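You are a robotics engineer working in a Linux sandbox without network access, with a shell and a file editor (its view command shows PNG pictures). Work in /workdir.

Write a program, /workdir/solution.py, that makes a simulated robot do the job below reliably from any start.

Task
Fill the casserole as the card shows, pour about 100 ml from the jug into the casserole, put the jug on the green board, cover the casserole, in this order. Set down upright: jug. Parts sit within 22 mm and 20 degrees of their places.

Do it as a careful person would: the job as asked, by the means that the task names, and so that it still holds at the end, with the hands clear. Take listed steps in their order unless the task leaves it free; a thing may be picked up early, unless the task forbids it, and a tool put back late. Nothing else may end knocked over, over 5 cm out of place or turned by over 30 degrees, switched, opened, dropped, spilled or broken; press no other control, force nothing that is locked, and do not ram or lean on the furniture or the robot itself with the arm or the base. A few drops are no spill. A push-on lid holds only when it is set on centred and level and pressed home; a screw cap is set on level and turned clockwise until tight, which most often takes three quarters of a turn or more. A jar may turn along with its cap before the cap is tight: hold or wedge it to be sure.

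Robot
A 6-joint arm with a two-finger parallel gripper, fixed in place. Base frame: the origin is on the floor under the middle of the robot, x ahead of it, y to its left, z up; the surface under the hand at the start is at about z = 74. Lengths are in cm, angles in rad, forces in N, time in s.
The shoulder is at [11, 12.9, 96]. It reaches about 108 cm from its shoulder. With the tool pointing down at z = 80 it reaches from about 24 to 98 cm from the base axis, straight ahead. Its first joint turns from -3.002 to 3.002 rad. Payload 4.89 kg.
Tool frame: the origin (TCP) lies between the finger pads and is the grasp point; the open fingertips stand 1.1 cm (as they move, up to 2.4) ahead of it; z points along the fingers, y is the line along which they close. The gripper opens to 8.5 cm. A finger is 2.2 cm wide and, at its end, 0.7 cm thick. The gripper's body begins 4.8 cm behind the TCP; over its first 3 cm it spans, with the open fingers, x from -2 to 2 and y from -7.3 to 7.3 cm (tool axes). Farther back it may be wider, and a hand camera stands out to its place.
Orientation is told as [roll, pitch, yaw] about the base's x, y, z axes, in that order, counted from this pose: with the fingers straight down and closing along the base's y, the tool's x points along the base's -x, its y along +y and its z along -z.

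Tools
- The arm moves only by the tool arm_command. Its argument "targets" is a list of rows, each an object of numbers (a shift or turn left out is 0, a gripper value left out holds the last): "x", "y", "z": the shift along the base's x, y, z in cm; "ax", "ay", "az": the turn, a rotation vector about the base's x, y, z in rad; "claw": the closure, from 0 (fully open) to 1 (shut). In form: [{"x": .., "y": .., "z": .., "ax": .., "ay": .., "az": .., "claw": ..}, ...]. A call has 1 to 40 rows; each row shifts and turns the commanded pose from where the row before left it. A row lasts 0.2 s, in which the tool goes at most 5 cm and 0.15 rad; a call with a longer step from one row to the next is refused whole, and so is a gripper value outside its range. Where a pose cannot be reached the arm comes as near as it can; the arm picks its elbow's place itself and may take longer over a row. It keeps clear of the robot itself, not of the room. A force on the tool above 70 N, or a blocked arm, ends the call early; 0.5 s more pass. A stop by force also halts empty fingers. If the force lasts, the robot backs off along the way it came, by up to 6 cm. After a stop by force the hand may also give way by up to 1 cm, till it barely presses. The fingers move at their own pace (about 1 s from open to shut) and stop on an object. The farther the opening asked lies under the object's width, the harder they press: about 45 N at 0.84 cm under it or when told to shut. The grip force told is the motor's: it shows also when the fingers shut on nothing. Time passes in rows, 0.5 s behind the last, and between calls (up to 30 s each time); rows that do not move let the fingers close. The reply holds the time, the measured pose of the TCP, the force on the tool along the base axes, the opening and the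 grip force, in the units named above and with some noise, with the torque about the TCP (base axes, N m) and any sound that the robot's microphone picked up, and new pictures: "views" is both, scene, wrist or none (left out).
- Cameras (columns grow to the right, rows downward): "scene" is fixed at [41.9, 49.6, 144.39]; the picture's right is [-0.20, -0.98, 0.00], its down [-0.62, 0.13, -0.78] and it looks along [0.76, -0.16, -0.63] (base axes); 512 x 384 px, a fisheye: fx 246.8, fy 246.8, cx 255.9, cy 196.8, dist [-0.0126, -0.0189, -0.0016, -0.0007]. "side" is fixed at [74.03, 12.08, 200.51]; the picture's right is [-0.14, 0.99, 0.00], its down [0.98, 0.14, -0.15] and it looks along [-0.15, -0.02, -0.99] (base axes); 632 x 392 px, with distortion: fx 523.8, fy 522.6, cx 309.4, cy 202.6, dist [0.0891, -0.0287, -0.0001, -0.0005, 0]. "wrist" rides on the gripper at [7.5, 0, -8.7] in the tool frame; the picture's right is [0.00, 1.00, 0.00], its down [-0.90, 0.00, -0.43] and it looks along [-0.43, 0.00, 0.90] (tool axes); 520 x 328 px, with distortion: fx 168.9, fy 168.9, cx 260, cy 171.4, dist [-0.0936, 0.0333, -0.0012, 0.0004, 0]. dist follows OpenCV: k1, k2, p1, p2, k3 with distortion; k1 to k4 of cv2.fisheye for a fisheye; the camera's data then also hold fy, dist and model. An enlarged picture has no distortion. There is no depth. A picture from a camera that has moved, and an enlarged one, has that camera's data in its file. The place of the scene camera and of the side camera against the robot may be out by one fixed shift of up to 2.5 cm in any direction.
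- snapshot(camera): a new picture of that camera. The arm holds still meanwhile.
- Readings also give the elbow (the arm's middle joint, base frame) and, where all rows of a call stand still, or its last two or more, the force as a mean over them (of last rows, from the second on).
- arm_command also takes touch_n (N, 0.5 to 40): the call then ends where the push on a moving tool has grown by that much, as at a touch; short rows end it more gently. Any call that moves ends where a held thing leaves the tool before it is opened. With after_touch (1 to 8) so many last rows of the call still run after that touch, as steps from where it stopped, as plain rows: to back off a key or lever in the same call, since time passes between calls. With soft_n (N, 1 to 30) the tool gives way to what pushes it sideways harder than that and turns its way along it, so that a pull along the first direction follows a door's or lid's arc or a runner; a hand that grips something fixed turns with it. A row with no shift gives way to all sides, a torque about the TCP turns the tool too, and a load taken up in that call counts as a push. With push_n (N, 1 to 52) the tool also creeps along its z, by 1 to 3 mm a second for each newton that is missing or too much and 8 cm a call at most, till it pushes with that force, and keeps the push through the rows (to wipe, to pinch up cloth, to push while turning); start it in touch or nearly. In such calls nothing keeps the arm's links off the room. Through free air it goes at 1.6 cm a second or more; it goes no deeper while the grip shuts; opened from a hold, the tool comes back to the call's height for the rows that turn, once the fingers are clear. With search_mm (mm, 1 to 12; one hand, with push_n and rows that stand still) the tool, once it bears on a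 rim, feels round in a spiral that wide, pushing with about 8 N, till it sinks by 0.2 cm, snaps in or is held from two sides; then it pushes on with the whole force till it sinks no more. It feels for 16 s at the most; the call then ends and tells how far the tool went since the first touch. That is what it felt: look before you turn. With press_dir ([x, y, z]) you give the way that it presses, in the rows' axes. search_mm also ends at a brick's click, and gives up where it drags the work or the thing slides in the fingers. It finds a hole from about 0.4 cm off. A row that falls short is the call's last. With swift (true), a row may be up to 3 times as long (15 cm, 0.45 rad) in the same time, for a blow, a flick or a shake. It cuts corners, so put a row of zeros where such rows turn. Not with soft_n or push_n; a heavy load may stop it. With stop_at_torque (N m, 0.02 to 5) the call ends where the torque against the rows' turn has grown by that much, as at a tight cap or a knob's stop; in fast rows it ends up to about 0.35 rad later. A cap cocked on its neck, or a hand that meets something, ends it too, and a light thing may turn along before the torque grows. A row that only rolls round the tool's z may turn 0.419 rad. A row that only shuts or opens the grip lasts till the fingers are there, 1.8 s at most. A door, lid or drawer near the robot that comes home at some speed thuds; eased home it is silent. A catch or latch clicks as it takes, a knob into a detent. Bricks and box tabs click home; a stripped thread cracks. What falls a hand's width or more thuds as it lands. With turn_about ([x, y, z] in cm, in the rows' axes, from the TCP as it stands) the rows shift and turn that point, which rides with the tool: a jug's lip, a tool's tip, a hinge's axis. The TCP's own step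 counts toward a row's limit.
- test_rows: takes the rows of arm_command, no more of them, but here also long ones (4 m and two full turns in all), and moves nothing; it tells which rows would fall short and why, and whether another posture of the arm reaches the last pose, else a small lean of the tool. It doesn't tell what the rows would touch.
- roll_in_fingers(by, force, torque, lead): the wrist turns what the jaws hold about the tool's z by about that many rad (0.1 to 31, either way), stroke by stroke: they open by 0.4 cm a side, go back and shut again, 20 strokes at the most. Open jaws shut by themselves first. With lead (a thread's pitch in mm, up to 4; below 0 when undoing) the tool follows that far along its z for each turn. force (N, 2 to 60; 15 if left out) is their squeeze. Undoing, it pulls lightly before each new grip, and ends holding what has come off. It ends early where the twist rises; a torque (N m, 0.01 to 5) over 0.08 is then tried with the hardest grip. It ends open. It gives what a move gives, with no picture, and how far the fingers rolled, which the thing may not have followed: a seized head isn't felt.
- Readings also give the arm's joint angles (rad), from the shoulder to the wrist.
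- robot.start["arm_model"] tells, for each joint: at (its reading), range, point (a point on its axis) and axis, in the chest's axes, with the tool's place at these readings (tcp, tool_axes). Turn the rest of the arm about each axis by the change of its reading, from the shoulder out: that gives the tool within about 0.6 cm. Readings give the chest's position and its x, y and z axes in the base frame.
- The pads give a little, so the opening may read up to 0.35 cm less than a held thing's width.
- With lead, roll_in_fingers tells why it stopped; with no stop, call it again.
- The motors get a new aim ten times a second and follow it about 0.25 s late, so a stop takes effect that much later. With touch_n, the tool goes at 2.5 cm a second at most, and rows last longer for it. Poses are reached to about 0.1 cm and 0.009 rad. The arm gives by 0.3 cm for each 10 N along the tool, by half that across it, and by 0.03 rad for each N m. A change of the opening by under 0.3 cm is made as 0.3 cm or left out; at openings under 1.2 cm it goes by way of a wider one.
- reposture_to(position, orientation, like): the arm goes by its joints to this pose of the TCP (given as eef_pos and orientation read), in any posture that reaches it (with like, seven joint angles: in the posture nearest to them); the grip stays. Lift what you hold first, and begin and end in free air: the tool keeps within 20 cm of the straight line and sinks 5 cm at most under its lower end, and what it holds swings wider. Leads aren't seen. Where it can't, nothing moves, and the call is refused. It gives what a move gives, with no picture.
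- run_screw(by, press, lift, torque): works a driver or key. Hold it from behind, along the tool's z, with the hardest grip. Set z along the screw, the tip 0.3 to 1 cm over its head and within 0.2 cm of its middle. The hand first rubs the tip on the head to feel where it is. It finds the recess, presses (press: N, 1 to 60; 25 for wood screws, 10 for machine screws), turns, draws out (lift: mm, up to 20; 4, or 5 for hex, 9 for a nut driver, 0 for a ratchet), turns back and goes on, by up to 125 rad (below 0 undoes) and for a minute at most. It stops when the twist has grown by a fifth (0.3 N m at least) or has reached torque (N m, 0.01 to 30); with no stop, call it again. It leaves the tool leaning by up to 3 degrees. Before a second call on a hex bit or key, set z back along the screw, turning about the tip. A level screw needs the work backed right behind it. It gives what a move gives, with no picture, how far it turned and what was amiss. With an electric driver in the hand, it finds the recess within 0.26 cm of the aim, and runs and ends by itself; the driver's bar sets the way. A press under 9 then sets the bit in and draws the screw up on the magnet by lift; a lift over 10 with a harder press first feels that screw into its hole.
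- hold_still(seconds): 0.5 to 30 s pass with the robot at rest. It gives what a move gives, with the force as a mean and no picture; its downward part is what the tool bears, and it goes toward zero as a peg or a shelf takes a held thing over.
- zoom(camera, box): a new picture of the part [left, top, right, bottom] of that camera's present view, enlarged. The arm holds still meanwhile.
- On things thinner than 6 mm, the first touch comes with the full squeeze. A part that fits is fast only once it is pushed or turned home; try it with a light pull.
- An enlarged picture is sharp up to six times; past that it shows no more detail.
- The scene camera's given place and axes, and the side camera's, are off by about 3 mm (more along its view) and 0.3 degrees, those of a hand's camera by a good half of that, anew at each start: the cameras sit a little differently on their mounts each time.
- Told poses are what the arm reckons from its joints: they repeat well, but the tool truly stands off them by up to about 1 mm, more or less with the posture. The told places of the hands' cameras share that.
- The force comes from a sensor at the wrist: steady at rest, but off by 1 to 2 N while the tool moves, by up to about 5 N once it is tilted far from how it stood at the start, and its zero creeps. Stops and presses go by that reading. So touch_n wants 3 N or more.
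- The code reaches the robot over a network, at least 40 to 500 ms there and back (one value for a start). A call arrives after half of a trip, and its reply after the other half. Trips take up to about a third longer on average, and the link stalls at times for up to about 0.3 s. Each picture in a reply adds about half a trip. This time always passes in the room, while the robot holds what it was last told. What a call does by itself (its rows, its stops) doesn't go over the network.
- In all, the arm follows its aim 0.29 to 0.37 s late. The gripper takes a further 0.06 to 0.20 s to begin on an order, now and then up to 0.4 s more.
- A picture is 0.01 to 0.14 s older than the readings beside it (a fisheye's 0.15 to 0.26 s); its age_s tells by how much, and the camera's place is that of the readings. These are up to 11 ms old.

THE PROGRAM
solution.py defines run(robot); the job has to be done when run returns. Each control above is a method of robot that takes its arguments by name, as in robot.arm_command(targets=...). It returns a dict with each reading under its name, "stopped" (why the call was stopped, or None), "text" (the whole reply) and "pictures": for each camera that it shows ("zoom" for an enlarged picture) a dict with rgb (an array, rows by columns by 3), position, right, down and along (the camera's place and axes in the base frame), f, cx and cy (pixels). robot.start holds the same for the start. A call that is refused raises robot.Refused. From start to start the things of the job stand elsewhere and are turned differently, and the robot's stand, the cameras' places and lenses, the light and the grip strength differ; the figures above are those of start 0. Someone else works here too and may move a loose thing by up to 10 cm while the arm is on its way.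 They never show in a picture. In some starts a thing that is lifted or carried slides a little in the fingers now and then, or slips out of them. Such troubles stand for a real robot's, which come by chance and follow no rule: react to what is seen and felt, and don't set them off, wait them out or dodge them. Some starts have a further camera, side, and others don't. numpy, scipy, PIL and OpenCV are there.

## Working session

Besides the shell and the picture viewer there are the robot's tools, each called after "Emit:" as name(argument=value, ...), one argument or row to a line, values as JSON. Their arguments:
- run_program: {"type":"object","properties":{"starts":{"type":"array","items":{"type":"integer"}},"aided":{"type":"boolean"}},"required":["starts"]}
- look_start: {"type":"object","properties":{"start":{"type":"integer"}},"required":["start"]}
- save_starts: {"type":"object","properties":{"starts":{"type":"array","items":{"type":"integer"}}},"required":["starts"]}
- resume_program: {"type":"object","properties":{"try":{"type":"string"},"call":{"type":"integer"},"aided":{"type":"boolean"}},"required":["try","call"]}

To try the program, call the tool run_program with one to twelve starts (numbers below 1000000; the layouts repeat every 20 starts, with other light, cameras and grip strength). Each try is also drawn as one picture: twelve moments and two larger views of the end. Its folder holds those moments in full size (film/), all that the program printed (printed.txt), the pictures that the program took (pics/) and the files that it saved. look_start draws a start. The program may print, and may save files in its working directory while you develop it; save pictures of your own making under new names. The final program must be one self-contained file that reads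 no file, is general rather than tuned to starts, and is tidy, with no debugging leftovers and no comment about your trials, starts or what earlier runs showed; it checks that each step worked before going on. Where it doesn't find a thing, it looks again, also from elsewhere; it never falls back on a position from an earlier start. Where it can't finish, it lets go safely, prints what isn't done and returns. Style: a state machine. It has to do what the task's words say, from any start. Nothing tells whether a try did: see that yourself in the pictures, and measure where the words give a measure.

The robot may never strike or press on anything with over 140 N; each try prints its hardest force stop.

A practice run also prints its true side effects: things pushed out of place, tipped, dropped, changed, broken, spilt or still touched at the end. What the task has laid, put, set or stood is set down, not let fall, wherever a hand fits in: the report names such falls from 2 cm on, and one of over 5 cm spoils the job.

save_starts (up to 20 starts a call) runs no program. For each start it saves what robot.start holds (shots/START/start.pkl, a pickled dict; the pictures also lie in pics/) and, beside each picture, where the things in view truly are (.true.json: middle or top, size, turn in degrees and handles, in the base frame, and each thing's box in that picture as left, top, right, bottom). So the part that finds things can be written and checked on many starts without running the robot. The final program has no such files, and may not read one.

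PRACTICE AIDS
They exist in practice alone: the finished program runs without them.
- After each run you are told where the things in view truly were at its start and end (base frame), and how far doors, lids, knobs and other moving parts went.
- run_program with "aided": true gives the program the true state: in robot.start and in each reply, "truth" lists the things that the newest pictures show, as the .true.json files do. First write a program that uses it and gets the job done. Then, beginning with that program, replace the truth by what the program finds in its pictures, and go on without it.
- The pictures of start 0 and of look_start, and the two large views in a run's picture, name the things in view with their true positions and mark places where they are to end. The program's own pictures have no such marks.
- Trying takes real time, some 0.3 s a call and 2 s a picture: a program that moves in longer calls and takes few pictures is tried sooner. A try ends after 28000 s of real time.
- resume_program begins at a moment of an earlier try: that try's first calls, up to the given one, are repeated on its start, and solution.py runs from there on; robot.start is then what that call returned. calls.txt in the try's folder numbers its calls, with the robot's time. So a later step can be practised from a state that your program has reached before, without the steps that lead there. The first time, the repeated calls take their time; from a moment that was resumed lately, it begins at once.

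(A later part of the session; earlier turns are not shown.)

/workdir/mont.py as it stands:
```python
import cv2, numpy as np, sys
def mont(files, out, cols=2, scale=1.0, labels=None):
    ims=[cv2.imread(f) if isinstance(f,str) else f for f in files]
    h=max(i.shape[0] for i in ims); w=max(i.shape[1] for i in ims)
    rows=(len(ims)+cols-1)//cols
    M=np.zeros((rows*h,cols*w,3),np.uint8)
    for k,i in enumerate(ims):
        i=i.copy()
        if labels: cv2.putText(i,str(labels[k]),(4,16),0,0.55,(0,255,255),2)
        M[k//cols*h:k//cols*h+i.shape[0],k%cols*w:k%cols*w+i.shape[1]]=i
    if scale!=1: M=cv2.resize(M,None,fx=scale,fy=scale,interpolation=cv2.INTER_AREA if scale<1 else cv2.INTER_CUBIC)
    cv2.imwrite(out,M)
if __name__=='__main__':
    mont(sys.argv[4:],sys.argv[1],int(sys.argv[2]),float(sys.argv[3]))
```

```bash
cd /workdir && ls && cat mk.sh && grep -n "WALL_BEHIND_CARD\|wall" src/*.py | head -40
```

```text
__pycache__
dev
mk.sh
mont.py
pics
runs
shots
solution.py
src
src_v1
start0
v
#!/bin/bash
# mk.sh [final | extra dev file]
cd /workdir
if [ "$1" = final ]; then cat src/*.py > solution.py; else cat src/*.py dev/tail.py $1 > solution.py; fi
python -m py_compile solution.py && wc -l solution.py
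src/a_head.py:23:WALL_BEHIND_CARD, WORKSPACE, CLUTTER_HEIGHT = 15.5, 72.0, 12.0
src/b_vision.py:517:    walls = []
src/b_vision.py:521:        walls.append(shade)
src/b_vision.py:522:    near, outline = walls[0], np.where(heights < view.eye[2], walls[1], walls[0])
src/c_motion.py:252:                     WALL_BEHIND_CARD - ahead]
src/d_plan.py:79:    """The ways to take a piece out of the casserole, with the hand leaning away from the wall, cheapest first."""
```

```bash
cd /workdir && cat src/a_head.py && sed -n 200,330p src/c_motion.py
```

```text
"""Fill the casserole as the card shows, pour in 100 ml, put the jug on the board and put the lid on.

A state machine that works from the hand's camera, the wrist force and the grip width.
Lengths are in cm, angles in rad, volumes in ml.
"""
import copy
import itertools
from collections import Counter, namedtuple
from operator import itemgetter

import cv2
import numpy as np
from scipy.ndimage import gaussian_filter1d
from scipy.optimize import least_squares
from scipy.spatial.transform import Rotation

# ---------------------------------------------------------------- the things and the recipe

TABLE_GUESS = 74.0
BOARD_SIZE, BOARD_TOP = (31.5, 25.0), 0.8
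POT_FLOOR, POT_HEIGHT, POT_INNER, POT_OUTER, POT_HANDLE = 0.53, 8.5, 12.45, 13.0, 17.2
CARD_WIDTH, CARD_HEIGHT, CARD_LEAN = 42.0, 29.7, np.radians(30)
WALL_BEHIND_CARD, WORKSPACE, CLUTTER_HEIGHT = 15.5, 72.0, 12.0
LID_OUTER, LID_INNER, LID_RING, LID_SKIRT = 13.1, 12.0, 1.05, 0.6
KNOB_RADIUS, KNOB_UNDER, KNOB_TOP = 2.0, 4.5, 5.7
JUG_OUTER, JUG_BORE, JUG_FLOOR, JUG_HEIGHT, JUG_SPOUT, JUG_HANDLE = 2.75, 2.43, 0.5, 9.0, 3.5, 5.35
POUR_ML, POUR_LAG, MOST_TILT = 100.0, 5.0, np.radians(92)
JUG_GRIP = 5.6
RELEASE, IN_PLACE = 0.6, 1.6

# A colour against the table's grey: hue and its spread (degrees), least chroma, range of chroma times brightness.
Colour = namedtuple('Colour', 'hue spread chroma vivid', defaults=((-1, 9),))
GREEN, WARM = Colour(-139, 17, .24), Colour(-58, 40, .13)
ORANGE = Colour(-39, 17, .52, (.22, 9))

# half: half length and width; profile: (height, scale) of its sections; square: their superellipse power;
# tips: the fingertips' height over its foot when it is taken; squeeze: how far under its width the grip is set.
Kind = namedtuple('Kind', 'name half profile square colour tips squeeze oriented')
BEEF = Kind('beef joint', (5.0, 2.5), ((0, .9), (.9, 1), (2.8, 1), (3.8, .86)),
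            3.6, Colour(-27, 21, .15, (.02, .4)), 1.2, .6, True)
CHUNK = Kind('carrot chunk', (1.46, 1.46), ((0, .99), (1.4, 1), (2.65, .94), (2.8, .85)),
             2, ORANGE, .5, .4, False)
POTATO = Kind('potato half', (1.92, 1.62), ((0, .96), (.7, 1), (1.3, .94), (1.85, .78), (2.25, .52), (2.5, .2)),
              2.25, Colour(-79, 9, .42, (.1, 9)), .25, .49, True)
SHALLOT = Kind('shallot', (1.53, 1.53), ((0, .62), (.3, .84), (.8, .98), (1.4, 1), (2, .87), (2.5, .7), (3.2, .2)),
               2, Colour(26, 25, .28, (.02, 9)), .5, .43, False)
ROUND = Kind('carrot round', (1.83, 1.83), ((0, .99), (.6, 1), (1.2, .98)),
             2, ORANGE, .25, .42, False)
HERB = Kind('herb bundle', (3.2, .85), ((0, .9), (.9, 1)),
            3, Colour(-93, 18, .22, (.01, .55)), .25, .15, True)
KINDS = (BEEF, CHUNK, POTATO, SHALLOT, ROUND, HERB)
TUMBLERS = (CHUNK, POTATO, SHALLOT, ROUND)

# A place in the casserole as the card's plan has it: x to the right handle, y towards the card.
Place = namedtuple('Place', 'kind x y rise yaw')


def ring(kind, degrees):
    angle = np.radians(degrees)
    return Place(kind, 8.9 * np.cos(angle), 8.9 * np.sin(angle), 0.0, angle)


RECIPE = ([Place(BEEF, 0.0, y, 0.0, 0.0) for y in (3.3, -3.3)]
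          + [ring(CHUNK, degrees) for degrees in (120, 150, 180, 210, 240)]
          + [ring(POTATO, degrees) for degrees in (60, 30, 0, -30, -60)]
          + [ring(SHALLOT, degrees) for degrees in (90, 270)]
          + [Place(ROUND, 2.2, 3.15, 3.8, 0.0), Place(ROUND, -2.3, -3.15, 3.8, np.radians(40)),
             Place(HERB, 1.9, -3.15, 3.8, np.radians(40))])

# A thing as it was seen: where it stands, the height of its foot, its turn and how well it was seen (0 to 1).
Spot = namedtuple('Spot', 'xy z yaw quality')
# A piece that has tipped over has its top tilted towards its yaw; the tilt is None until it has been examined.
Piece = namedtuple('Piece', 'kind xy z yaw quality tilt', defaults=(0.0,))
# The TCP's place and the hand's heading; with the fingers down, pitch tips them forward and roll to the left.
Pose = namedtuple('Pose', 'xyz yaw pitch roll', defaults=(0.0, 0.0))


class Unfinished(Exception):
    """A step cannot be completed."""


class Disturbed(Exception):
    """A step did not go as planned; the job takes stock and tries again."""


# ---------------------------------------------------------------- geometry

UP = np.array([0.0, 0.0, 1.0])
FINGERS_DOWN = np.diag([-1.0, 1.0, -1.0])


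def turn(vector):
    return Rotation.from_rotvec(vector).as_matrix()


def heading(angle):
    return np.array([np.cos(angle), np.sin(angle), 0.0])


def bearing(vector):
    return float(np.arctan2(vector[1], vector[0]))


def wrap(angle, period=2 * np.pi):
    return (angle + period / 2) % period - period / 2


def at(xy, z):
    return np.array([xy[0], xy[1], z], float)


def distance(a, b):
    return float(np.hypot(a[0] - b[0], a[1] - b[1]))


def tool_axes(pose):
    return Rotation.from_euler('ZXY', [pose.yaw, pose.roll, -pose.pitch]).as_matrix() @ FINGERS_DOWN


def shifted(pose, shift):
    return pose._replace(xyz=pose.xyz + shift)


def backed_off(pose, length):
    return shifted(pose, -length * tool_axes(pose)[:, 2])


def between(first, last, part):
    return Pose(*[a + (b - a) * part for a, b in zip(first, last)])


def similar(first, last):
    return np.linalg.norm(first.xyz - last.xyz) < 4 and np.abs(wrap(np.subtract(first[1:], last[1:]))).max() < 0.25


def circle(xy, z, radius, count=48):
    angle = np.linspace(0, 2 * np.pi, count, endpoint=False)
    return np.c_[xy[0] + radius * np.cos(angle), xy[1] + radius * np.sin(angle), np.full(count, z)]


def name_of(place):
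    return f'the {place.kind.name} for place {RECIPE.index(place) + 1}'


def height(kind):
    return kind.profile[-1][0]


def alike(*kinds):
    """The kinds that have the colour of one of these."""
    return [other for other in KINDS if any(other.colour == kind.colour for kind in kinds)]


def piece_points(kind, xy, z, yaw, size=1.0):
    """Points on the surface of a piece that stands upright."""
    unit = circle((0, 0), 0, 1, 32)[:, :2]
    section = np.sign(unit) * np.abs(unit) ** (2 / kind.square) * kind.half
    points = np.vstack([np.c_[section * scale, np.full(len(section), rise)] for rise, scale in kind.profile])
    return size * points @ turn(yaw * UP).T + at(xy, z)


def block_gap(points, xy, low, high, half, yaw=0.0, corner=None):
    """How far points lie outside an upright block with rounded corners; below zero within it."""
    corner = half[1] if corner is None else corner
    flat = np.abs((points[..., :2] - xy) @ turn(yaw * UP)[:2, :2]) - np.array(half) + corner
    aside = np.linalg.norm(np.maximum(flat, 0), axis=-1) + np.minimum(flat.max(-1), 0) - corner
    return corner_gap(aside, np.maximum(low - points[..., 2], points[..., 2] - high))


def corner_gap(aside, above):
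    return np.hypot(np.maximum(aside, 0), np.maximum(above, 0)) + np.minimum(np.maximum(aside, above), 0)


def piece_gap(piece, points):
    kind = piece.kind
    return block_gap(points, piece.xy, piece.z, piece.z + height(kind), kind.half, piece.yaw, min(kind.half[1], 1.9))


def board_gap(board, points):
    """How far points lie beside the board; below zero over it."""
    return block_gap(points, board.xy, -np.inf, np.inf, np.array(BOARD_SIZE) / 2, board.yaw, 0)


def card_corners(xy, z, yaw):
    """The card's corners, from the middle of its lower edge and the direction in which it is read."""
    across = heading(yaw + np.pi / 2) * CARD_WIDTH / 2
    rise = CARD_HEIGHT * (heading(yaw) * np.sin(CARD_LEAN) + UP * np.cos(CARD_LEAN))
    return at(xy, z) + np.array([across, -across, rise - across, rise + across])


def fingertip(width):
    """How far the fingertips stand ahead of the TCP; they swing forward as they close."""
    return 1.1 + 0.925 * (np.sqrt(5.715 ** 2 - (width / 2 - 0.49) ** 2) - 4.304)


def finger_balls(width):
    """One finger as balls (x, y, z, radius) in the tool frame."""
    half, tip = width / 2, fingertip(width)
    pad = [(x, half + .35, tip - back, .35) for x in (-.75, 0, .75) for back in (.35, 1.2, 2.2, 3.3)]
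    links = [(0, half + .7, tip - 1.9, .55), (0, half + .9, tip - 3.4, .7), (0, 4.6 + .15 * width, -8.2, 1.1)]
    for x in (-.7, .7):
        links += [(x, half + .9, tip - 4.6, .8), (x, half + 2.3, tip - 5.2, .8), (x, half + 2.5, tip - 7, .8)]
    return np.array(pad + links)


def hand_balls(width):
    """The whole hand with its camera and the wrist as balls in the tool frame."""
    finger = finger_balls(width)
    body = [(0, 0, -9.8, 3.8), (0, 0, -13, 4), (0, 0, -18, 4.6), (0, 0, -24, 5.5), (7.8, 0, -9.6, 2.5)]
    return np.vstack([finger, finger * [1, -1, 1, 1], body])


def jug_holds(tilt):
    """How much stays in the jug at a tilt."""
    across = np.linspace(-1, 1, 201)
    depths = np.maximum(JUG_HEIGHT - JUG_FLOOR - (across + 1) * JUG_BORE * np.tan(min(tilt, 1.57)), 0)
    return np.pi * JUG_BORE ** 2 * np.average(depths, weights=np.sqrt(1 - across ** 2))


def tilt_for(ml):
    """The tilt at which so much stays in the jug."""
    tilts = np.linspace(np.pi / 2, 0, 181)
    return MOST_TILT if ml < 1 else float(np.interp(ml, [jug_holds(tilt) for tilt in tilts], tilts))
        points = piece_points(piece.kind, piece.xy - self.pot.xy, 0, piece.yaw)
        right, ahead, _ = (points @ turn(self.pot.yaw * UP)).T
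        depth = np.max(POT_HANDLE + 1 - np.abs(right), where=np.abs(ahead) < 5.5, initial=0)
        return depth * (not self.in_pot(piece.xy)) * np.sign(right.mean()) * heading(self.pot.yaw)

    def on_board(self, xy):
        return bool(self.board) and board_gap(self.board, at(xy, 0)) < 0

    def uncharted(self, xy):
        """Whether the hand would have to leave the workspace for a place, with no knowledge yet of what stands there."""
        return self.clutter is None and distance(xy, self.pot.xy) > WORKSPACE - 12 and not self.on_board(xy)

    def on_card(self, xy):
        ahead, aside, _ = at(xy - self.card.xy, 0) @ turn(self.card.yaw * UP)
        return ahead > 0 and abs(aside) < CARD_WIDTH / 2

    def free_spots(self, piece):
        """The roomiest places on the board for a piece, as (room, xy)."""
        board, spots = self.board, []
        reach = np.array(BOARD_SIZE) / 2 - piece.kind.half[0] - 1.5
        for x, y in itertools.product(np.linspace(-reach[0], reach[0], 7), np.linspace(-reach[1], reach[1], 6)):
            xy = board.xy + (turn(board.yaw * UP) @ [x, y, 0])[:2]
            gaps = [piece_gap(other, at(xy, board.z + 0.5)) for other in self.loose if other is not piece]
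            spots.append((min(gaps, default=99) - piece.kind.half[0], xy))
        return sorted(spots, key=lambda spot: 0.02 * np.hypot(*spot[1]) - min(spot[0], 6))[:14]

    def ground(self, kind, xy):
        """The height at which a piece would stand at a place."""
        if not self.in_pot(xy):
            return self.table + BOARD_TOP * self.on_board(xy)
        joints = [self.goal(place) for place in self.filled if place.kind is BEEF and kind is not BEEF]
        return self.table + POT_FLOOR + height(BEEF) * any(piece_gap(joint, at(xy, joint.z + 2)) < 0 for joint in joints)

    def gap(self, balls, without=None, pieces=True):
        """The least distance between balls and the things, leaving out the one that is being handled."""
        points, table, pot = balls[:, :3], self.table, self.pot
        gaps = [points[:, 2] - table + 1.0]
        if pot:
            radius, rise = np.linalg.norm(points[:, :2] - pot.xy, axis=1), points[:, 2] - table
            rim = radius + np.clip(1 - rise / POT_HEIGHT, 0, 1)
            handles = block_gap(points, pot.xy, table + 6.4, table + 8, (POT_HANDLE, 4.4), pot.yaw or 0.0, 1)
            if self.in_pot(np.median(points, 0)):
                gaps.append(corner_gap(POT_INNER - rim, rise - POT_HEIGHT))
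            else:
                gaps += [corner_gap(rim - POT_OUTER, rise - POT_HEIGHT), handles]
            if self.clutter is None:
                gaps.append(corner_gap(WORKSPACE - radius, rise - POT_HEIGHT))
        gaps += [block_gap(points, xy, table, table + CLUTTER_HEIGHT, (size, size)) for xy, size in self.clutter or ()]
        if self.card:
            ahead, aside, rise = ((points - at(self.card.xy, table)) @ turn(self.card.yaw * UP)).T
            face = rise * np.sin(CARD_LEAN) - ahead * np.cos(CARD_LEAN)
            gaps += [corner_gap(np.abs(aside) - CARD_WIDTH / 2, np.maximum(face, rise - CARD_HEIGHT)) - 0.7,
                     WALL_BEHIND_CARD - ahead]
        if self.jug and without is not self.jug:
            gaps.append(block_gap(points, self.jug.xy, table, self.jug.z + JUG_HEIGHT, (JUG_HANDLE, JUG_HANDLE)))
        if self.lid and without is not self.lid:
            gaps += [block_gap(points, self.lid.xy, self.lid.z, self.lid.z + top, (radius, radius))
                     for radius, top in ((LID_OUTER, 1.5), (9, 3.0), (KNOB_RADIUS, KNOB_TOP))]
        if pieces:
            placed = [self.goal(place) for place in self.filled]
            gaps += [piece_gap(piece, points) for piece in self.loose + placed if piece is not without]
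        return float((np.min(gaps, 0) - balls[:, 3]).min())
```

```bash
cd /workdir && ls runs | tail -30 && ls runs/047_start114 runs/048_start114 && cat runs/047_start114/printed.txt && cat dev/x_plan.py && cat dev/wall.py && cat dev/lib.py
```

```text
043_start80
043_start81
043_start82
043_start83
043_start84
043_start85
043_start86
043_start87
043_start88
043_start89
044_start86
044_start88
045_start72
045_start88
046_start42
046_start52
046_start60
046_start72
046_start88
047_start110
047_start111
047_start112
047_start113
047_start114
047_start115
047_start116
047_start117
047_start118
047_start119
048_start114
runs/047_start114:
calls.txt
film
film.png
pics
printed.txt
solution.py

runs/048_start114:
calls.txt
data.pkl
film
film.png
log.txt
pics
printed.txt
solution.py
Stopped: could not find the carrot chunk for place 7. Not done: filling the casserole, pouring the wine, putting the jug on the board, covering the casserole.
def DEV(job):
    arm, room = job.arm, job.room
    def choose_piece():
        for p in room.loose:
            place = next(pl for pl in RECIPE if pl.kind is p.kind)
            m = plan_direct(arm, room, p, room.goal(place), [])
            _say('PLAN', p, m and [m.cost, m.take])
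    job.choose_piece = choose_piece
exec(open('/workdir/dev/lib.py').read())
def find_wall(view, card):
    gaps = np.arange(CARD_HEIGHT * np.sin(CARD_LEAN), 45, 0.25)
    span = np.r_[-70:-CARD_WIDTH / 2 - 6, CARD_WIDTH / 2 + 6:70]
    yaws, scores = card.yaw + np.radians(np.arange(-15, 15.1, 0.5)), []
    for yaw in yaws:
        foot = at(card.xy, card.z) + gaps[:, None, None] * heading(yaw) + span[None, :, None] * heading(yaw + np.pi / 2)
        (table, seen), (wall, seen_too) = (view.probe(view.colour, foot + side * heading(yaw)) for side in (-1.2, 1.2))
        seen &= seen_too
        scores.append((np.clip(np.linalg.norm(wall - table, axis=2), 0, 0.25) * seen).sum(1) / np.maximum(seen.sum(1), 30))
    best = np.unravel_index(np.argmax(scores), np.shape(scores))
    return Spot(card.xy + gaps[best[1]] * heading(yaws[best[0]])[:2], card.z, yaws[best[0]], np.max(scores) / 0.25)
import os
ims={}
for p in sorted(glob.glob('runs/0[2-4]*/data.pkl'),key=lambda p:(int(p.split('start')[1].split('/')[0])%20,p)):
    run=p.split('/')[1]; n=int(run.split('start')[1])
    if n in ims: continue
    d=pickle.load(open(p,'rb'))
    e=[e for e in d['log'] if e['by']=='find_card']
    if not e or not d['room']['card']: continue
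    e=e[-1]; v=View(e['pic'],e['grey'],e['xyz'],e['axes'],e['width']); c=Spot(*d['room']['card'])
    w=find_wall(v,c)
    print(n%20,n,'gap %.1f rel %.1f yaw %.1f dist %.1f q %.2f'%(distance(w.xy,c.xy),np.degrees(w.yaw-c.yaw),np.degrees(w.yaw),w.xy@heading(w.yaw)[:2],w.quality))
    im=v.camera['rgb'][...,::-1].copy()
    pts=np.array([at(w.xy,w.z)+s*heading(w.yaw+np.pi/2) for s in np.arange(-90,70,4)])
    for q in pixels(v.camera,pts): cv2.circle(im,tuple(np.round(q).astype(int)),1,(0,0,255),-1)
    ims[n]=im[110:270]
pickle.dump(ims,open('/tmp/wall_ims.pkl','wb'))
import sys,pickle,json,glob,time; sys.path[:0]=['/workdir']
from mont import mont
exec(''.join(open(f).read() for f in sorted(glob.glob('/workdir/src/*.py'))))
np.set_printoptions(precision=2,suppress=True,linewidth=200)
def load(f):
    c=json.load(open(f[:-4]+'.json')); c['rgb']=cv2.imread(f)[...,::-1].copy()
    for k in ('position','right','down','along'): c[k]=np.array(c[k])
    return c
AX=np.array([[0,1,0],[-.9026,0,-.4304],[-.4304,0,.9026]]).T
def mkview(p,grey,w=8.5):
    R=np.array([p['right'],p['down'],p['along']]).T@AX.T
    return View(p,grey,p['position']-R@[7.5,0,-8.8],R,w)
def tablegrey(p,xy):
    v=mkview(p,[1,1,1]); pl=Plan(v,xy,74,24,0.5); m=pl.seen&(pl.apart(xy)>19)&(pl.apart((0,0))<np.hypot(*xy))
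    return np.median(pl.draw(p['rgb'])[m],0)+4.
def over(v,bodies,im=None,s=1):
    if im is None:
        im=v.camera['rgb'][...,::-1].copy(); im[v.free==0]//=2; im[v.free==0,0]=120
    for b in bodies:
        h=cv2.convexHull(np.round(pixels(v.camera,b)*16).astype(np.int32)); cv2.polylines(im,[h],True,(0,0,255),1,cv2.LINE_AA,4)
    return im
KN={'seared beef joint':BEEF,'carrot chunk':CHUNK,'potato half':POTATO,'peeled shallot':SHALLOT,'carrot round':ROUND}
def views(run):
    d=pickle.load(open(f'/workdir/runs/{run}/data.pkl','rb'))
    return d,[View(e['pic'],e['grey'],e['xyz'],e['axes'],e['width']) for e in d['log']]
def sheet(run,idx,out='v/a.png',cols=3,scale=1):
    d=pickle.load(open(f'/workdir/runs/{run}/data.pkl','rb'))['log']
    mont([cv2.resize(d[i]['pic']['rgb'][...,::-1],None,fx=(f:=min(520/d[i]['pic']['rgb'].shape[1],400/d[i]['pic']['rgb'].shape[0])),fy=f) for i in idx],out,cols,scale,labels=['%d %s'%(i,d[i]['by']) for i in idx])
    return d
class FakeRobot:
    def __init__(s,n): s.start=pickle.load(open(f'/workdir/shots/{n%20}/start.pkl','rb'))
def mkroom(run):
    d=pickle.load(open(f'/workdir/runs/{run}/data.pkl','rb')); r=Room(); r.table=d['table']
    for k,v in d['room'].items(): setattr(r,k,Spot(*v) if v else None)
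    return Arm(FakeRobot(int(run.split('start')[-1]))),r
```

View /workdir/runs/047_start114/film.png

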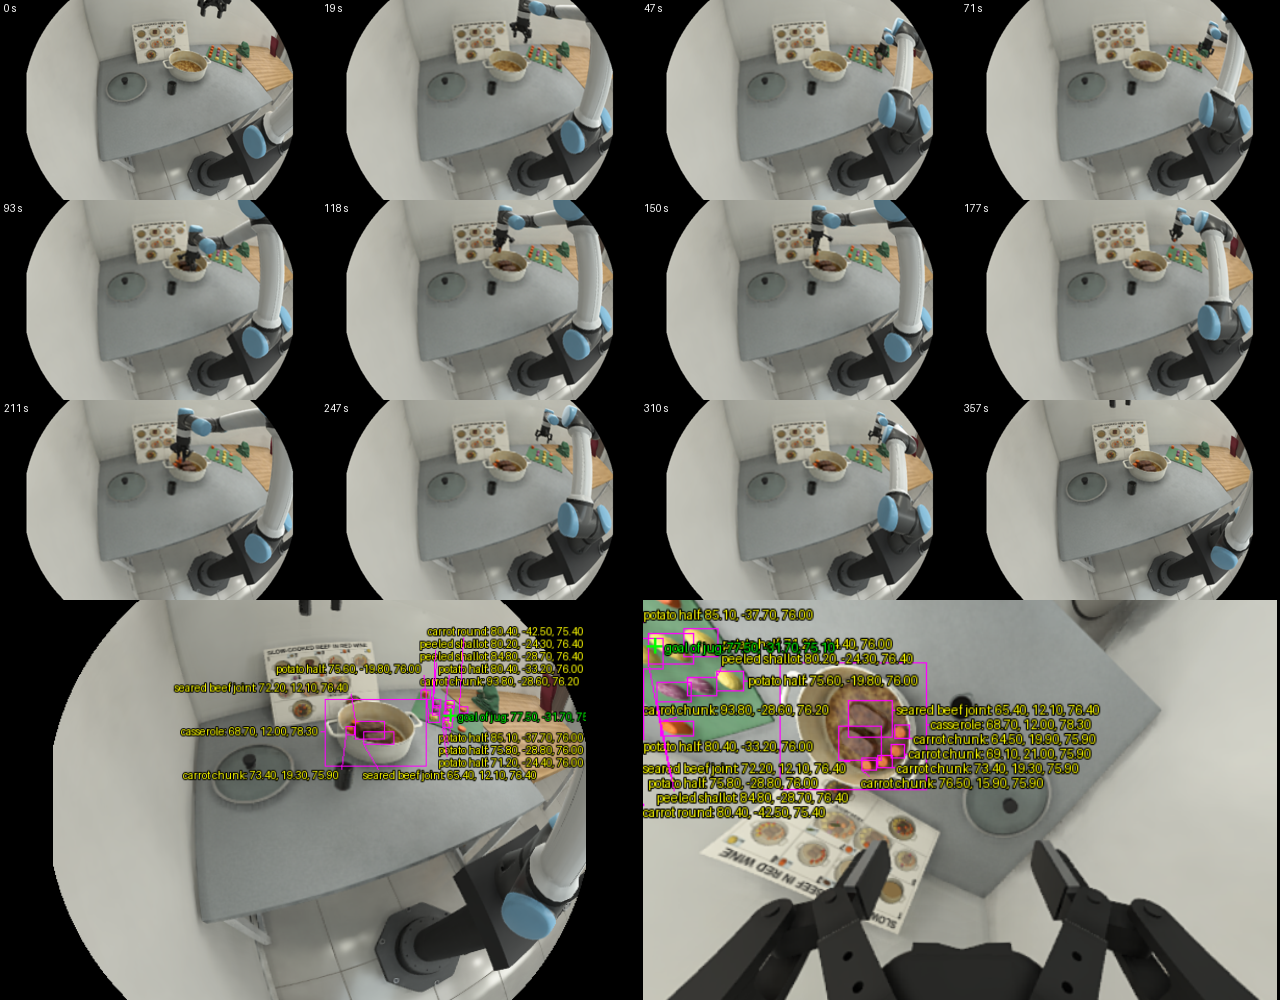

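```bash
cd /workdir && cat src/e_job.py | sed -n 1,330p
```

```text
# ---------------------------------------------------------------- the job

class Job:
    """The state machine: each state does one step, checks it and returns the next state."""

    def __init__(self, robot):
        self.arm, self.room = Arm(robot), Room()
        self.tries, self.failed = Counter(), []
        self.held = self.taken = self.move = None
        self.first_ml, self.levels = None, []
        self.sag = self.tilt = 0.0
        self.surveyed = self.counted = self.inspected = self.poured = self.jug_put = self.covered = False

    def attempt(self, what, most):
        self.tries[what] += 1
        if self.tries[what] > most:
            raise Unfinished(f'could not {what}')
        return self.tries[what]

    def missing(self):
        return [place for place in RECIPE if place not in self.room.filled]

    def decide(self):
        if self.held == 'jug':
            return self.put_jug if self.poured else self.gauge_wine
        if self.held == 'lid':
            return self.cover
        if self.held:
            return self.set_aside if self.move.put else self.place_piece
        if not self.surveyed:
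            return self.find_casserole
        if any(self.room.uncharted(piece.xy) for piece in self.room.loose):
            return self.survey_beyond
        if any(piece.tilt is None for piece in self.room.loose):
            return self.examine_piece
        if self.missing():
            return self.choose_piece if self.counted else self.count_pieces
        if not self.inspected:
            return self.inspect_filling
        if not self.jug_put:
            return self.take_jug
        if not self.covered:
            return self.take_lid
        return self.finish

    # ------------------------------------------------------------ moving about

    def aloft(self, pose):
        """A pose raised so that the hand and what it holds clear everything but the card."""
        hang = {'jug': JUG_GRIP + self.sag + 2.2, 'lid': KNOB_TOP + 3.5}.get(self.held, 5.5)
        return pose._replace(xyz=at(pose.xyz, max(pose.xyz[2], self.room.table + POT_HEIGHT + hang)))

    def load(self):
        """What is held, as balls in the tool frame."""
        if not self.held:
            return ()
        axes = tool_axes(self.taken)
        if self.held == 'jug':
            return [np.r_[(2.8 - JUG_GRIP - self.sag) * UP @ axes, 3.0]]
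        if self.held == 'lid':
            return [np.r_[point @ axes, 1.5] for point in circle((0, 0), -KNOB_UNDER, LID_OUTER - 1.3, 24)]
        length, radius = self.held.half
        return [[side * (length - radius), 0, 3.3 - radius, radius] for side in (1, -1)]

    def clear(self, pose):
        """Whether the hand can stand in a pose with room to spare."""
        arm = self.arm
        return arm.reaches(pose) and self.room.gap(arm.balls(pose, arm.opening, self.load())) > 1.5

    def travel(self, goal, width=None):
        """Rise if need be, go across by a way that clears the things, and come down on a pose."""
        arm, room = self.arm, self.room
        first, last = self.aloft(arm.pose), self.aloft(goal)
        middle = between(first, last, 0.5)
        inward = 0.3 * UP - heading(arm.azimuth(middle.xyz))
        ways = [[first, last]] + [[first, shifted(middle, pull * inward), last] for pull in (6, 12, 20)]
        ways += [[first, shifted(middle, 8 * UP)._replace(pitch=middle.pitch if self.held in ('jug', 'lid') else 0.0), last]]

        def flaws(way):
            poses = [first] + path(way, 4.5)
            gaps = [room.gap(arm.balls(pose, max(arm.width, width or 0), self.load())) for pose in poses]
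            return max(min(1.2, gaps[0], gaps[-1]) - 0.1 - min(gaps), 0), not arm.reaches(*poses[1:-1])

        way = ways[0] if not any(flaws(ways[0])) else min(ways, key=flaws)
        way = [pose for pose, before in zip(way, [arm.pose] + way) if np.linalg.norm(pose.xyz - before.xyz) > 0.2]
        careful = self.held in ('jug', 'lid')
        arm.move(*way, goal, step=3.5 if careful else 4.5, width=width, gently=careful)

    def look_from(self, xy, rise, back, pitch=0.0, yaw=None):
        """Bring the camera over a place, or as near as there is room, the fingers wide open if they are empty."""
        arm, room = self.arm, self.room
        poses = [arm.overhead(xy, room.table + rise, back + more, pitch, yaw) for more in (0, 4, 8, 12, 16)]
        self.travel(next(filter(self.clear, poses), poses[0]), None if self.held else arm.opening)

    def lookouts(self, *shifts):
        """Views of the table from high over the casserole, shifted to its right and towards the card."""
        for right, ahead in shifts:
            self.look_from(self.room.from_pot(right, ahead), 50, 8)
            yield self.arm.overview()

    def keep_hold(self):
        if not self.arm.holds():
            raise Disturbed('what was held has left the fingers')

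    # ------------------------------------------------------------ finding the way about

    def find_casserole(self):
        arm, room = self.arm, self.room
        self.attempt('find the casserole', 6)
        here = Pose(at(arm.pose.xyz, max(arm.pose.xyz[2], room.table + 34)), arm.pose.yaw)
        poses = [here] + [here._replace(yaw=arm.azimuth(here.xyz) + side, pitch=0.3) for side in (0.9, 0, -0.9)]
        poses += [Pose(at(arm.base + 52 * heading(yaw), room.table + 44), yaw, 0.2) for yaw in (-0.3, -0.9, 0.2)]
        for pose in filter(self.clear, poses):
            self.travel(pose)
            for xy in spot_pot(arm.overview(), room.table):
                pot = fit_pot(arm.look(circle(xy, room.table + 6, 20)), xy, room.table, 2.5, 1.0)
                if pot.quality > 0.7 and self.measure_casserole(pot.xy):
                    return self.decide if self.surveyed else self.find_card
        return self.find_casserole

    def measure_casserole(self, xy):
        """Take the casserole's place and turn from above. Tells whether it was there."""
        arm, room = self.arm, self.room
        for aside in (0, 0.6):
            self.look_from(xy, 40, 8, yaw=arm.azimuth(xy) + aside)
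            view = arm.look(circle(xy, room.table + 4, 24))
            pot = fit_pot(view, xy, room.table, 2.5, 0.0 if self.surveyed else 2.0)
            if pot.quality > 0.7 and pot.yaw is not None:
                right = (room.card.yaw if room.card else arm.azimuth(pot.xy)) - np.pi / 2
                room.pot = pot._replace(yaw=right + wrap(pot.yaw - right, np.pi))
                arm.grey = table_grey(view, pot, arm.grey)
                return True
        return False

    def find_card(self):
        room = self.room
        for back, aside in ((10, 0), (16, 0.3), (6, -0.3)):
            self.look_from(room.pot.xy, 40, back, 0.3, room.pot.yaw + np.pi / 2 + aside)
            card = find_card(self.arm.overview(), room.pot)
            if card and card.quality > 0.6:
                room.card = card
                return self.feel_floor
        return self.find_casserole

    def feel_floor(self):
        """Take the table's height from a touch on the floor of the empty casserole."""
        arm, room = self.arm, self.room
        expected = Pose(at(room.pot.xy, room.pot.z + POT_FLOOR + fingertip(2.0)), arm.pose.yaw)
        self.travel(self.aloft(expected), 2.0)
        if not self.casserole_in_place():
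            return self.find_casserole
        arm.move(shifted(expected, 2.0 * UP), step=3.5)
        touched = arm.feel(shifted(expected, -2 * UP))
        table = arm.pose.xyz[2] - fingertip(arm.width) - POT_FLOOR
        if not touched or abs(table - room.pot.z) > 1.8:
            raise Disturbed('the floor of the casserole is not where it was seen')
        room.table, room.pot = table, room.pot._replace(z=table)
        return self.calibrate

    def calibrate(self):
        """Take the camera's offset on its mount from two views of the rim, with the hand turned either way."""
        arm, room = self.arm, self.room
        rows, seen = [], []
        for aside in (-1.5, 1.5):
            self.look_from(room.pot.xy, 32, 0, yaw=arm.azimuth(room.pot.xy) + aside)
            pot = fit_pot(arm.look(circle(room.pot.xy, room.table + POT_HEIGHT, 16)), room.pot.xy, room.table, 1.2, 1.0)
            if pot.quality < 0.7:
                return self.find_casserole
            rows.append(np.c_[np.eye(3)[:, :2], arm.axes])
            seen.append(at(pot.xy, pot.z - room.table))
        solved = np.linalg.lstsq(np.vstack(rows), np.concatenate(seen), rcond=None)[0]
        arm.trim -= np.clip(solved[2:], -0.6, 0.6)
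        room.pot, self.surveyed = room.pot._replace(xy=solved[:2]), True
        return self.decide

    def casserole_in_place(self):
        pot = track_pot(self.arm.overview(), self.room.pot)
        return bool(pot) and distance(pot.xy, self.room.pot.xy) < 1.0

    def survey_board(self):
        """Take the board's place from above. Gives the view."""
        arm, room = self.arm, self.room
        searched = (find_board(view, room.table) for view in self.lookouts((0, 0), (25, -8), (45, -15), (-20, -10)))
        for board in itertools.chain([room.board], searched):
            for back in (10, 4):
                if board:
                    self.look_from(board.xy, 42, back, -0.05)
                    view = arm.look(circle(board.xy, room.table + 2, 25))
                    board = find_board(view, room.table)
                if board and board.quality > 0.8:
                    room.board = board
                    return view
        raise Unfinished('could not find the board')

    def survey_beyond(self):
        """Find out what stands beyond the workspace, before the hand goes there for a piece."""
        room = self.room
        room.clutter = find_clutter(next(self.lookouts((WORKSPACE + 5, 8))), room.pot, room.board)
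        return self.decide

    # ------------------------------------------------------------ keeping track of the pieces

    def note_pieces(self, view, xy, half, kinds=KINDS, most=None):
        """Renew the list of loose pieces for a round part of the room; those that are new there may have tipped over."""
        room, inside = self.room, self.room.in_pot(xy)
        goals = [room.goal(place) for place in room.filled]
        known = [piece for piece in room.loose
                 if distance(piece.xy, xy) < half and room.in_pot(piece.xy) == inside and piece.kind in kinds]
        seen = [piece for piece in find_pieces(view, xy, half, room.ground, kinds)
                if room.in_pot(piece.xy) == inside and not room.on_card(piece.xy)
                and all(distance(piece.xy, goal.xy) > 2 for goal in goals if goal.kind in alike(piece.kind))]
        room.loose = [piece for piece in room.loose if not any(piece is old for old in known)]
        for piece in seen[:most]:
            old = next((old for old in known if old.kind in alike(piece.kind) and distance(old.xy, piece.xy) < 0.7), None)
            if self.move and piece.kind in TUMBLERS and not inside:
                piece = old or piece._replace(tilt=None)
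            room.loose.append(piece)

    def lacking(self):
        """The kinds of which fewer are known to lie about than are still needed."""
        spare = Counter(piece.kind.colour for piece in self.room.loose)
        spare.subtract(place.kind.colour for place in self.missing())
        return [kind for kind in KINDS if spare[kind.colour] < 0]

    def count_pieces(self):
        """Look for the pieces on the board and, if some are lacking, round where the hand was and in the casserole."""
        arm, room = self.arm, self.room
        last = arm.pose.xyz[:2]
        self.note_pieces(self.survey_board(), room.board.xy, 26)
        if self.move and self.lacking() and not room.in_pot(last):
            self.look_from(last, 42, 6, -0.05)
            self.note_pieces(arm.look(circle(last, room.table + 2, 24)), last, 22, self.lacking())
        if self.move and (self.lacking() or self.tries[f'place {name_of(self.missing()[0])}']):
            self.look_into_casserole()
        self.counted = True
        return self.decide

    def search_piece(self):
        """Look for the next piece again, each time from somewhere else, and farther afield."""
        arm, room, place = self.arm, self.room, self.missing()[0]
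        again, step = divmod(self.attempt(f'find {name_of(place)}', 14) - 1, 7)
        kinds = alike(place.kind)
        if step == 0:
            self.look_from(room.board.xy, 32, 6, -0.05, arm.azimuth(room.board.xy) + (0.7 if again else -0.7))
            self.note_pieces(arm.look(circle(room.board.xy, room.table + 2, 24)), room.board.xy, 26, kinds)
            doubted = [kind for kind in kinds if kind is not place.kind]
            room.loose = [piece._replace(tilt=None) if piece.kind in doubted else piece for piece in room.loose]
        elif step == 1:
            self.look_into_casserole()
        elif step == 2:
            foot = room.from_pot(POT_HANDLE, 0)
            self.look_from(room.from_pot(32, 0), 24, 8 * again)
            self.note_pieces(arm.look(circle(foot, room.table + 2, 14)), foot, 13, kinds)
        else:
            view = next(self.lookouts([(22, -18), (62, -10), (0, -25), (-22, -10)][step - 3]))
            self.note_pieces(view, view.eye[:2] + 8 * heading(arm.pose.yaw)[:2], 30, kinds, most=3)
        return self.decide

    def examine_piece(self):
        """Find out from three sides how a piece lies that may have tipped over."""
        arm, room = self.arm, self.room
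        self.attempt('tell how the pieces lie', 60)
        piece = next(piece for piece in room.loose if piece.tilt is None)
        yaw, views = arm.azimuth(piece.xy), []
        for sides in ([1.2, 0.8, 0.3], [], [-1.2, -0.8, -0.3]):
            places = [piece.xy - 20 * heading(yaw + side)[:2] for side in sides]
            places += [piece.xy - back * heading(yaw)[:2] for back in (0, 6, 12, 18)]
            poses = [arm.overhead(xy, room.table + 24, yaw=yaw) for xy in places]
            self.travel(next(filter(self.clear, poses), poses[-1]), arm.opening)
            views.append(arm.look(circle(piece.xy, piece.z + 1.4, 4.5)))
        room.loose = [other for other in room.without(piece).loose if distance(other.xy, piece.xy) > 1.5]
        seen = fit_tumbled(views, piece)
        if not seen:
            sightings = (find_pieces(views[k], piece.xy, 1.5, room.ground, alike(piece.kind)) for k in (1, 0, 2))
            seen = next((found[0]._replace(quality=0.0) for found in sightings if found), None)
        if seen and all(distance(seen.xy, other.xy) > 1.5 for other in room.loose if other.tilt is not None):
            room.loose.append(seen)
        return self.decide

    def in_place(self, view, place):
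        goal = self.room.goal(place)
        seen = find_pieces(view, goal.xy, 3, lambda kind, xy: goal.z, alike(place.kind))
        return any(distance(piece.xy, goal.xy) < IN_PLACE and not piece.tilt for piece in seen)

    def look_into_casserole(self):
        """Strike off the places that are not filled as they should be, and note the pieces that lie astray."""
        arm, room = self.arm, self.room
        topped = any(place.rise for place in room.filled)
        doubted = [place for place in room.filled if place.kind is not BEEF or not topped]
        for back, aside in ((6, 0.7), (6, -0.7), (1, 0)):
            self.look_from(room.pot.xy, 31, back, -0.15, arm.azimuth(room.pot.xy) + aside)
            view = arm.look(circle(room.pot.xy, room.table + 6, 15))
            pot = track_pot(view, room.pot)
            if not pot or distance(pot.xy, room.pot.xy) > 1.0:
                self.measure_casserole((pot or room.pot).xy)
                raise Disturbed('the casserole has moved')
            doubted = [place for place in doubted if not self.in_place(view, place)]
            if not doubted and not self.lacking():
                return
        room.filled = [place for place in room.filled if place not in doubted]
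        room.loose = [piece for piece in room.loose if not room.in_pot(piece.xy)]
        self.note_pieces(view, room.pot.xy, POT_INNER, self.lacking())

    # ------------------------------------------------------------ filling

    def choose_piece(self):
        """Pick the next move: a stray in the casserole first, else the farthest piece that suits the next place."""
        arm, room, place = self.arm, self.room, self.missing()[0]
        wanted = ([piece for piece in room.loose if room.in_pot(piece.xy)]
                  or [piece for piece in room.loose if piece.kind is place.kind]
                  or [piece for piece in room.loose if piece.kind in alike(place.kind) and room.astray(piece)])
        moves = [plan_direct(arm, room, piece, room.goal(place), self.failed)
                 for piece in wanted if piece.kind is place.kind and not piece.tilt and not room.astray(piece)]
        moves = [move for move in moves if move]
        easy = [move for move in moves if move.cost < 1.3 + 2 * abs(move.take.pitch) + 3 * abs(move.take.roll)]
        best = cheapest((move.cost - 0.05 * distance(move.piece.xy, arm.base) - 2 * move.piece.quality, move)
                        for move in easy)
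        move = best[1] if best else cheapest(moves + [plan_detour(arm, room, piece, self.failed) for piece in wanted])
        if not move:
            room.loose = [piece for piece in room.loose if not any(piece is other for other in wanted)]
            return self.search_piece
        if room.astray(move.piece) and move.cost > HEMMED_IN and room.vacate_near(move.piece.xy):
            return self.choose_piece
        self.move = move
        return self.take_piece

    def sight_piece(self, piece):
        """The piece of that colour which is seen nearest to where a piece was, or None."""
```

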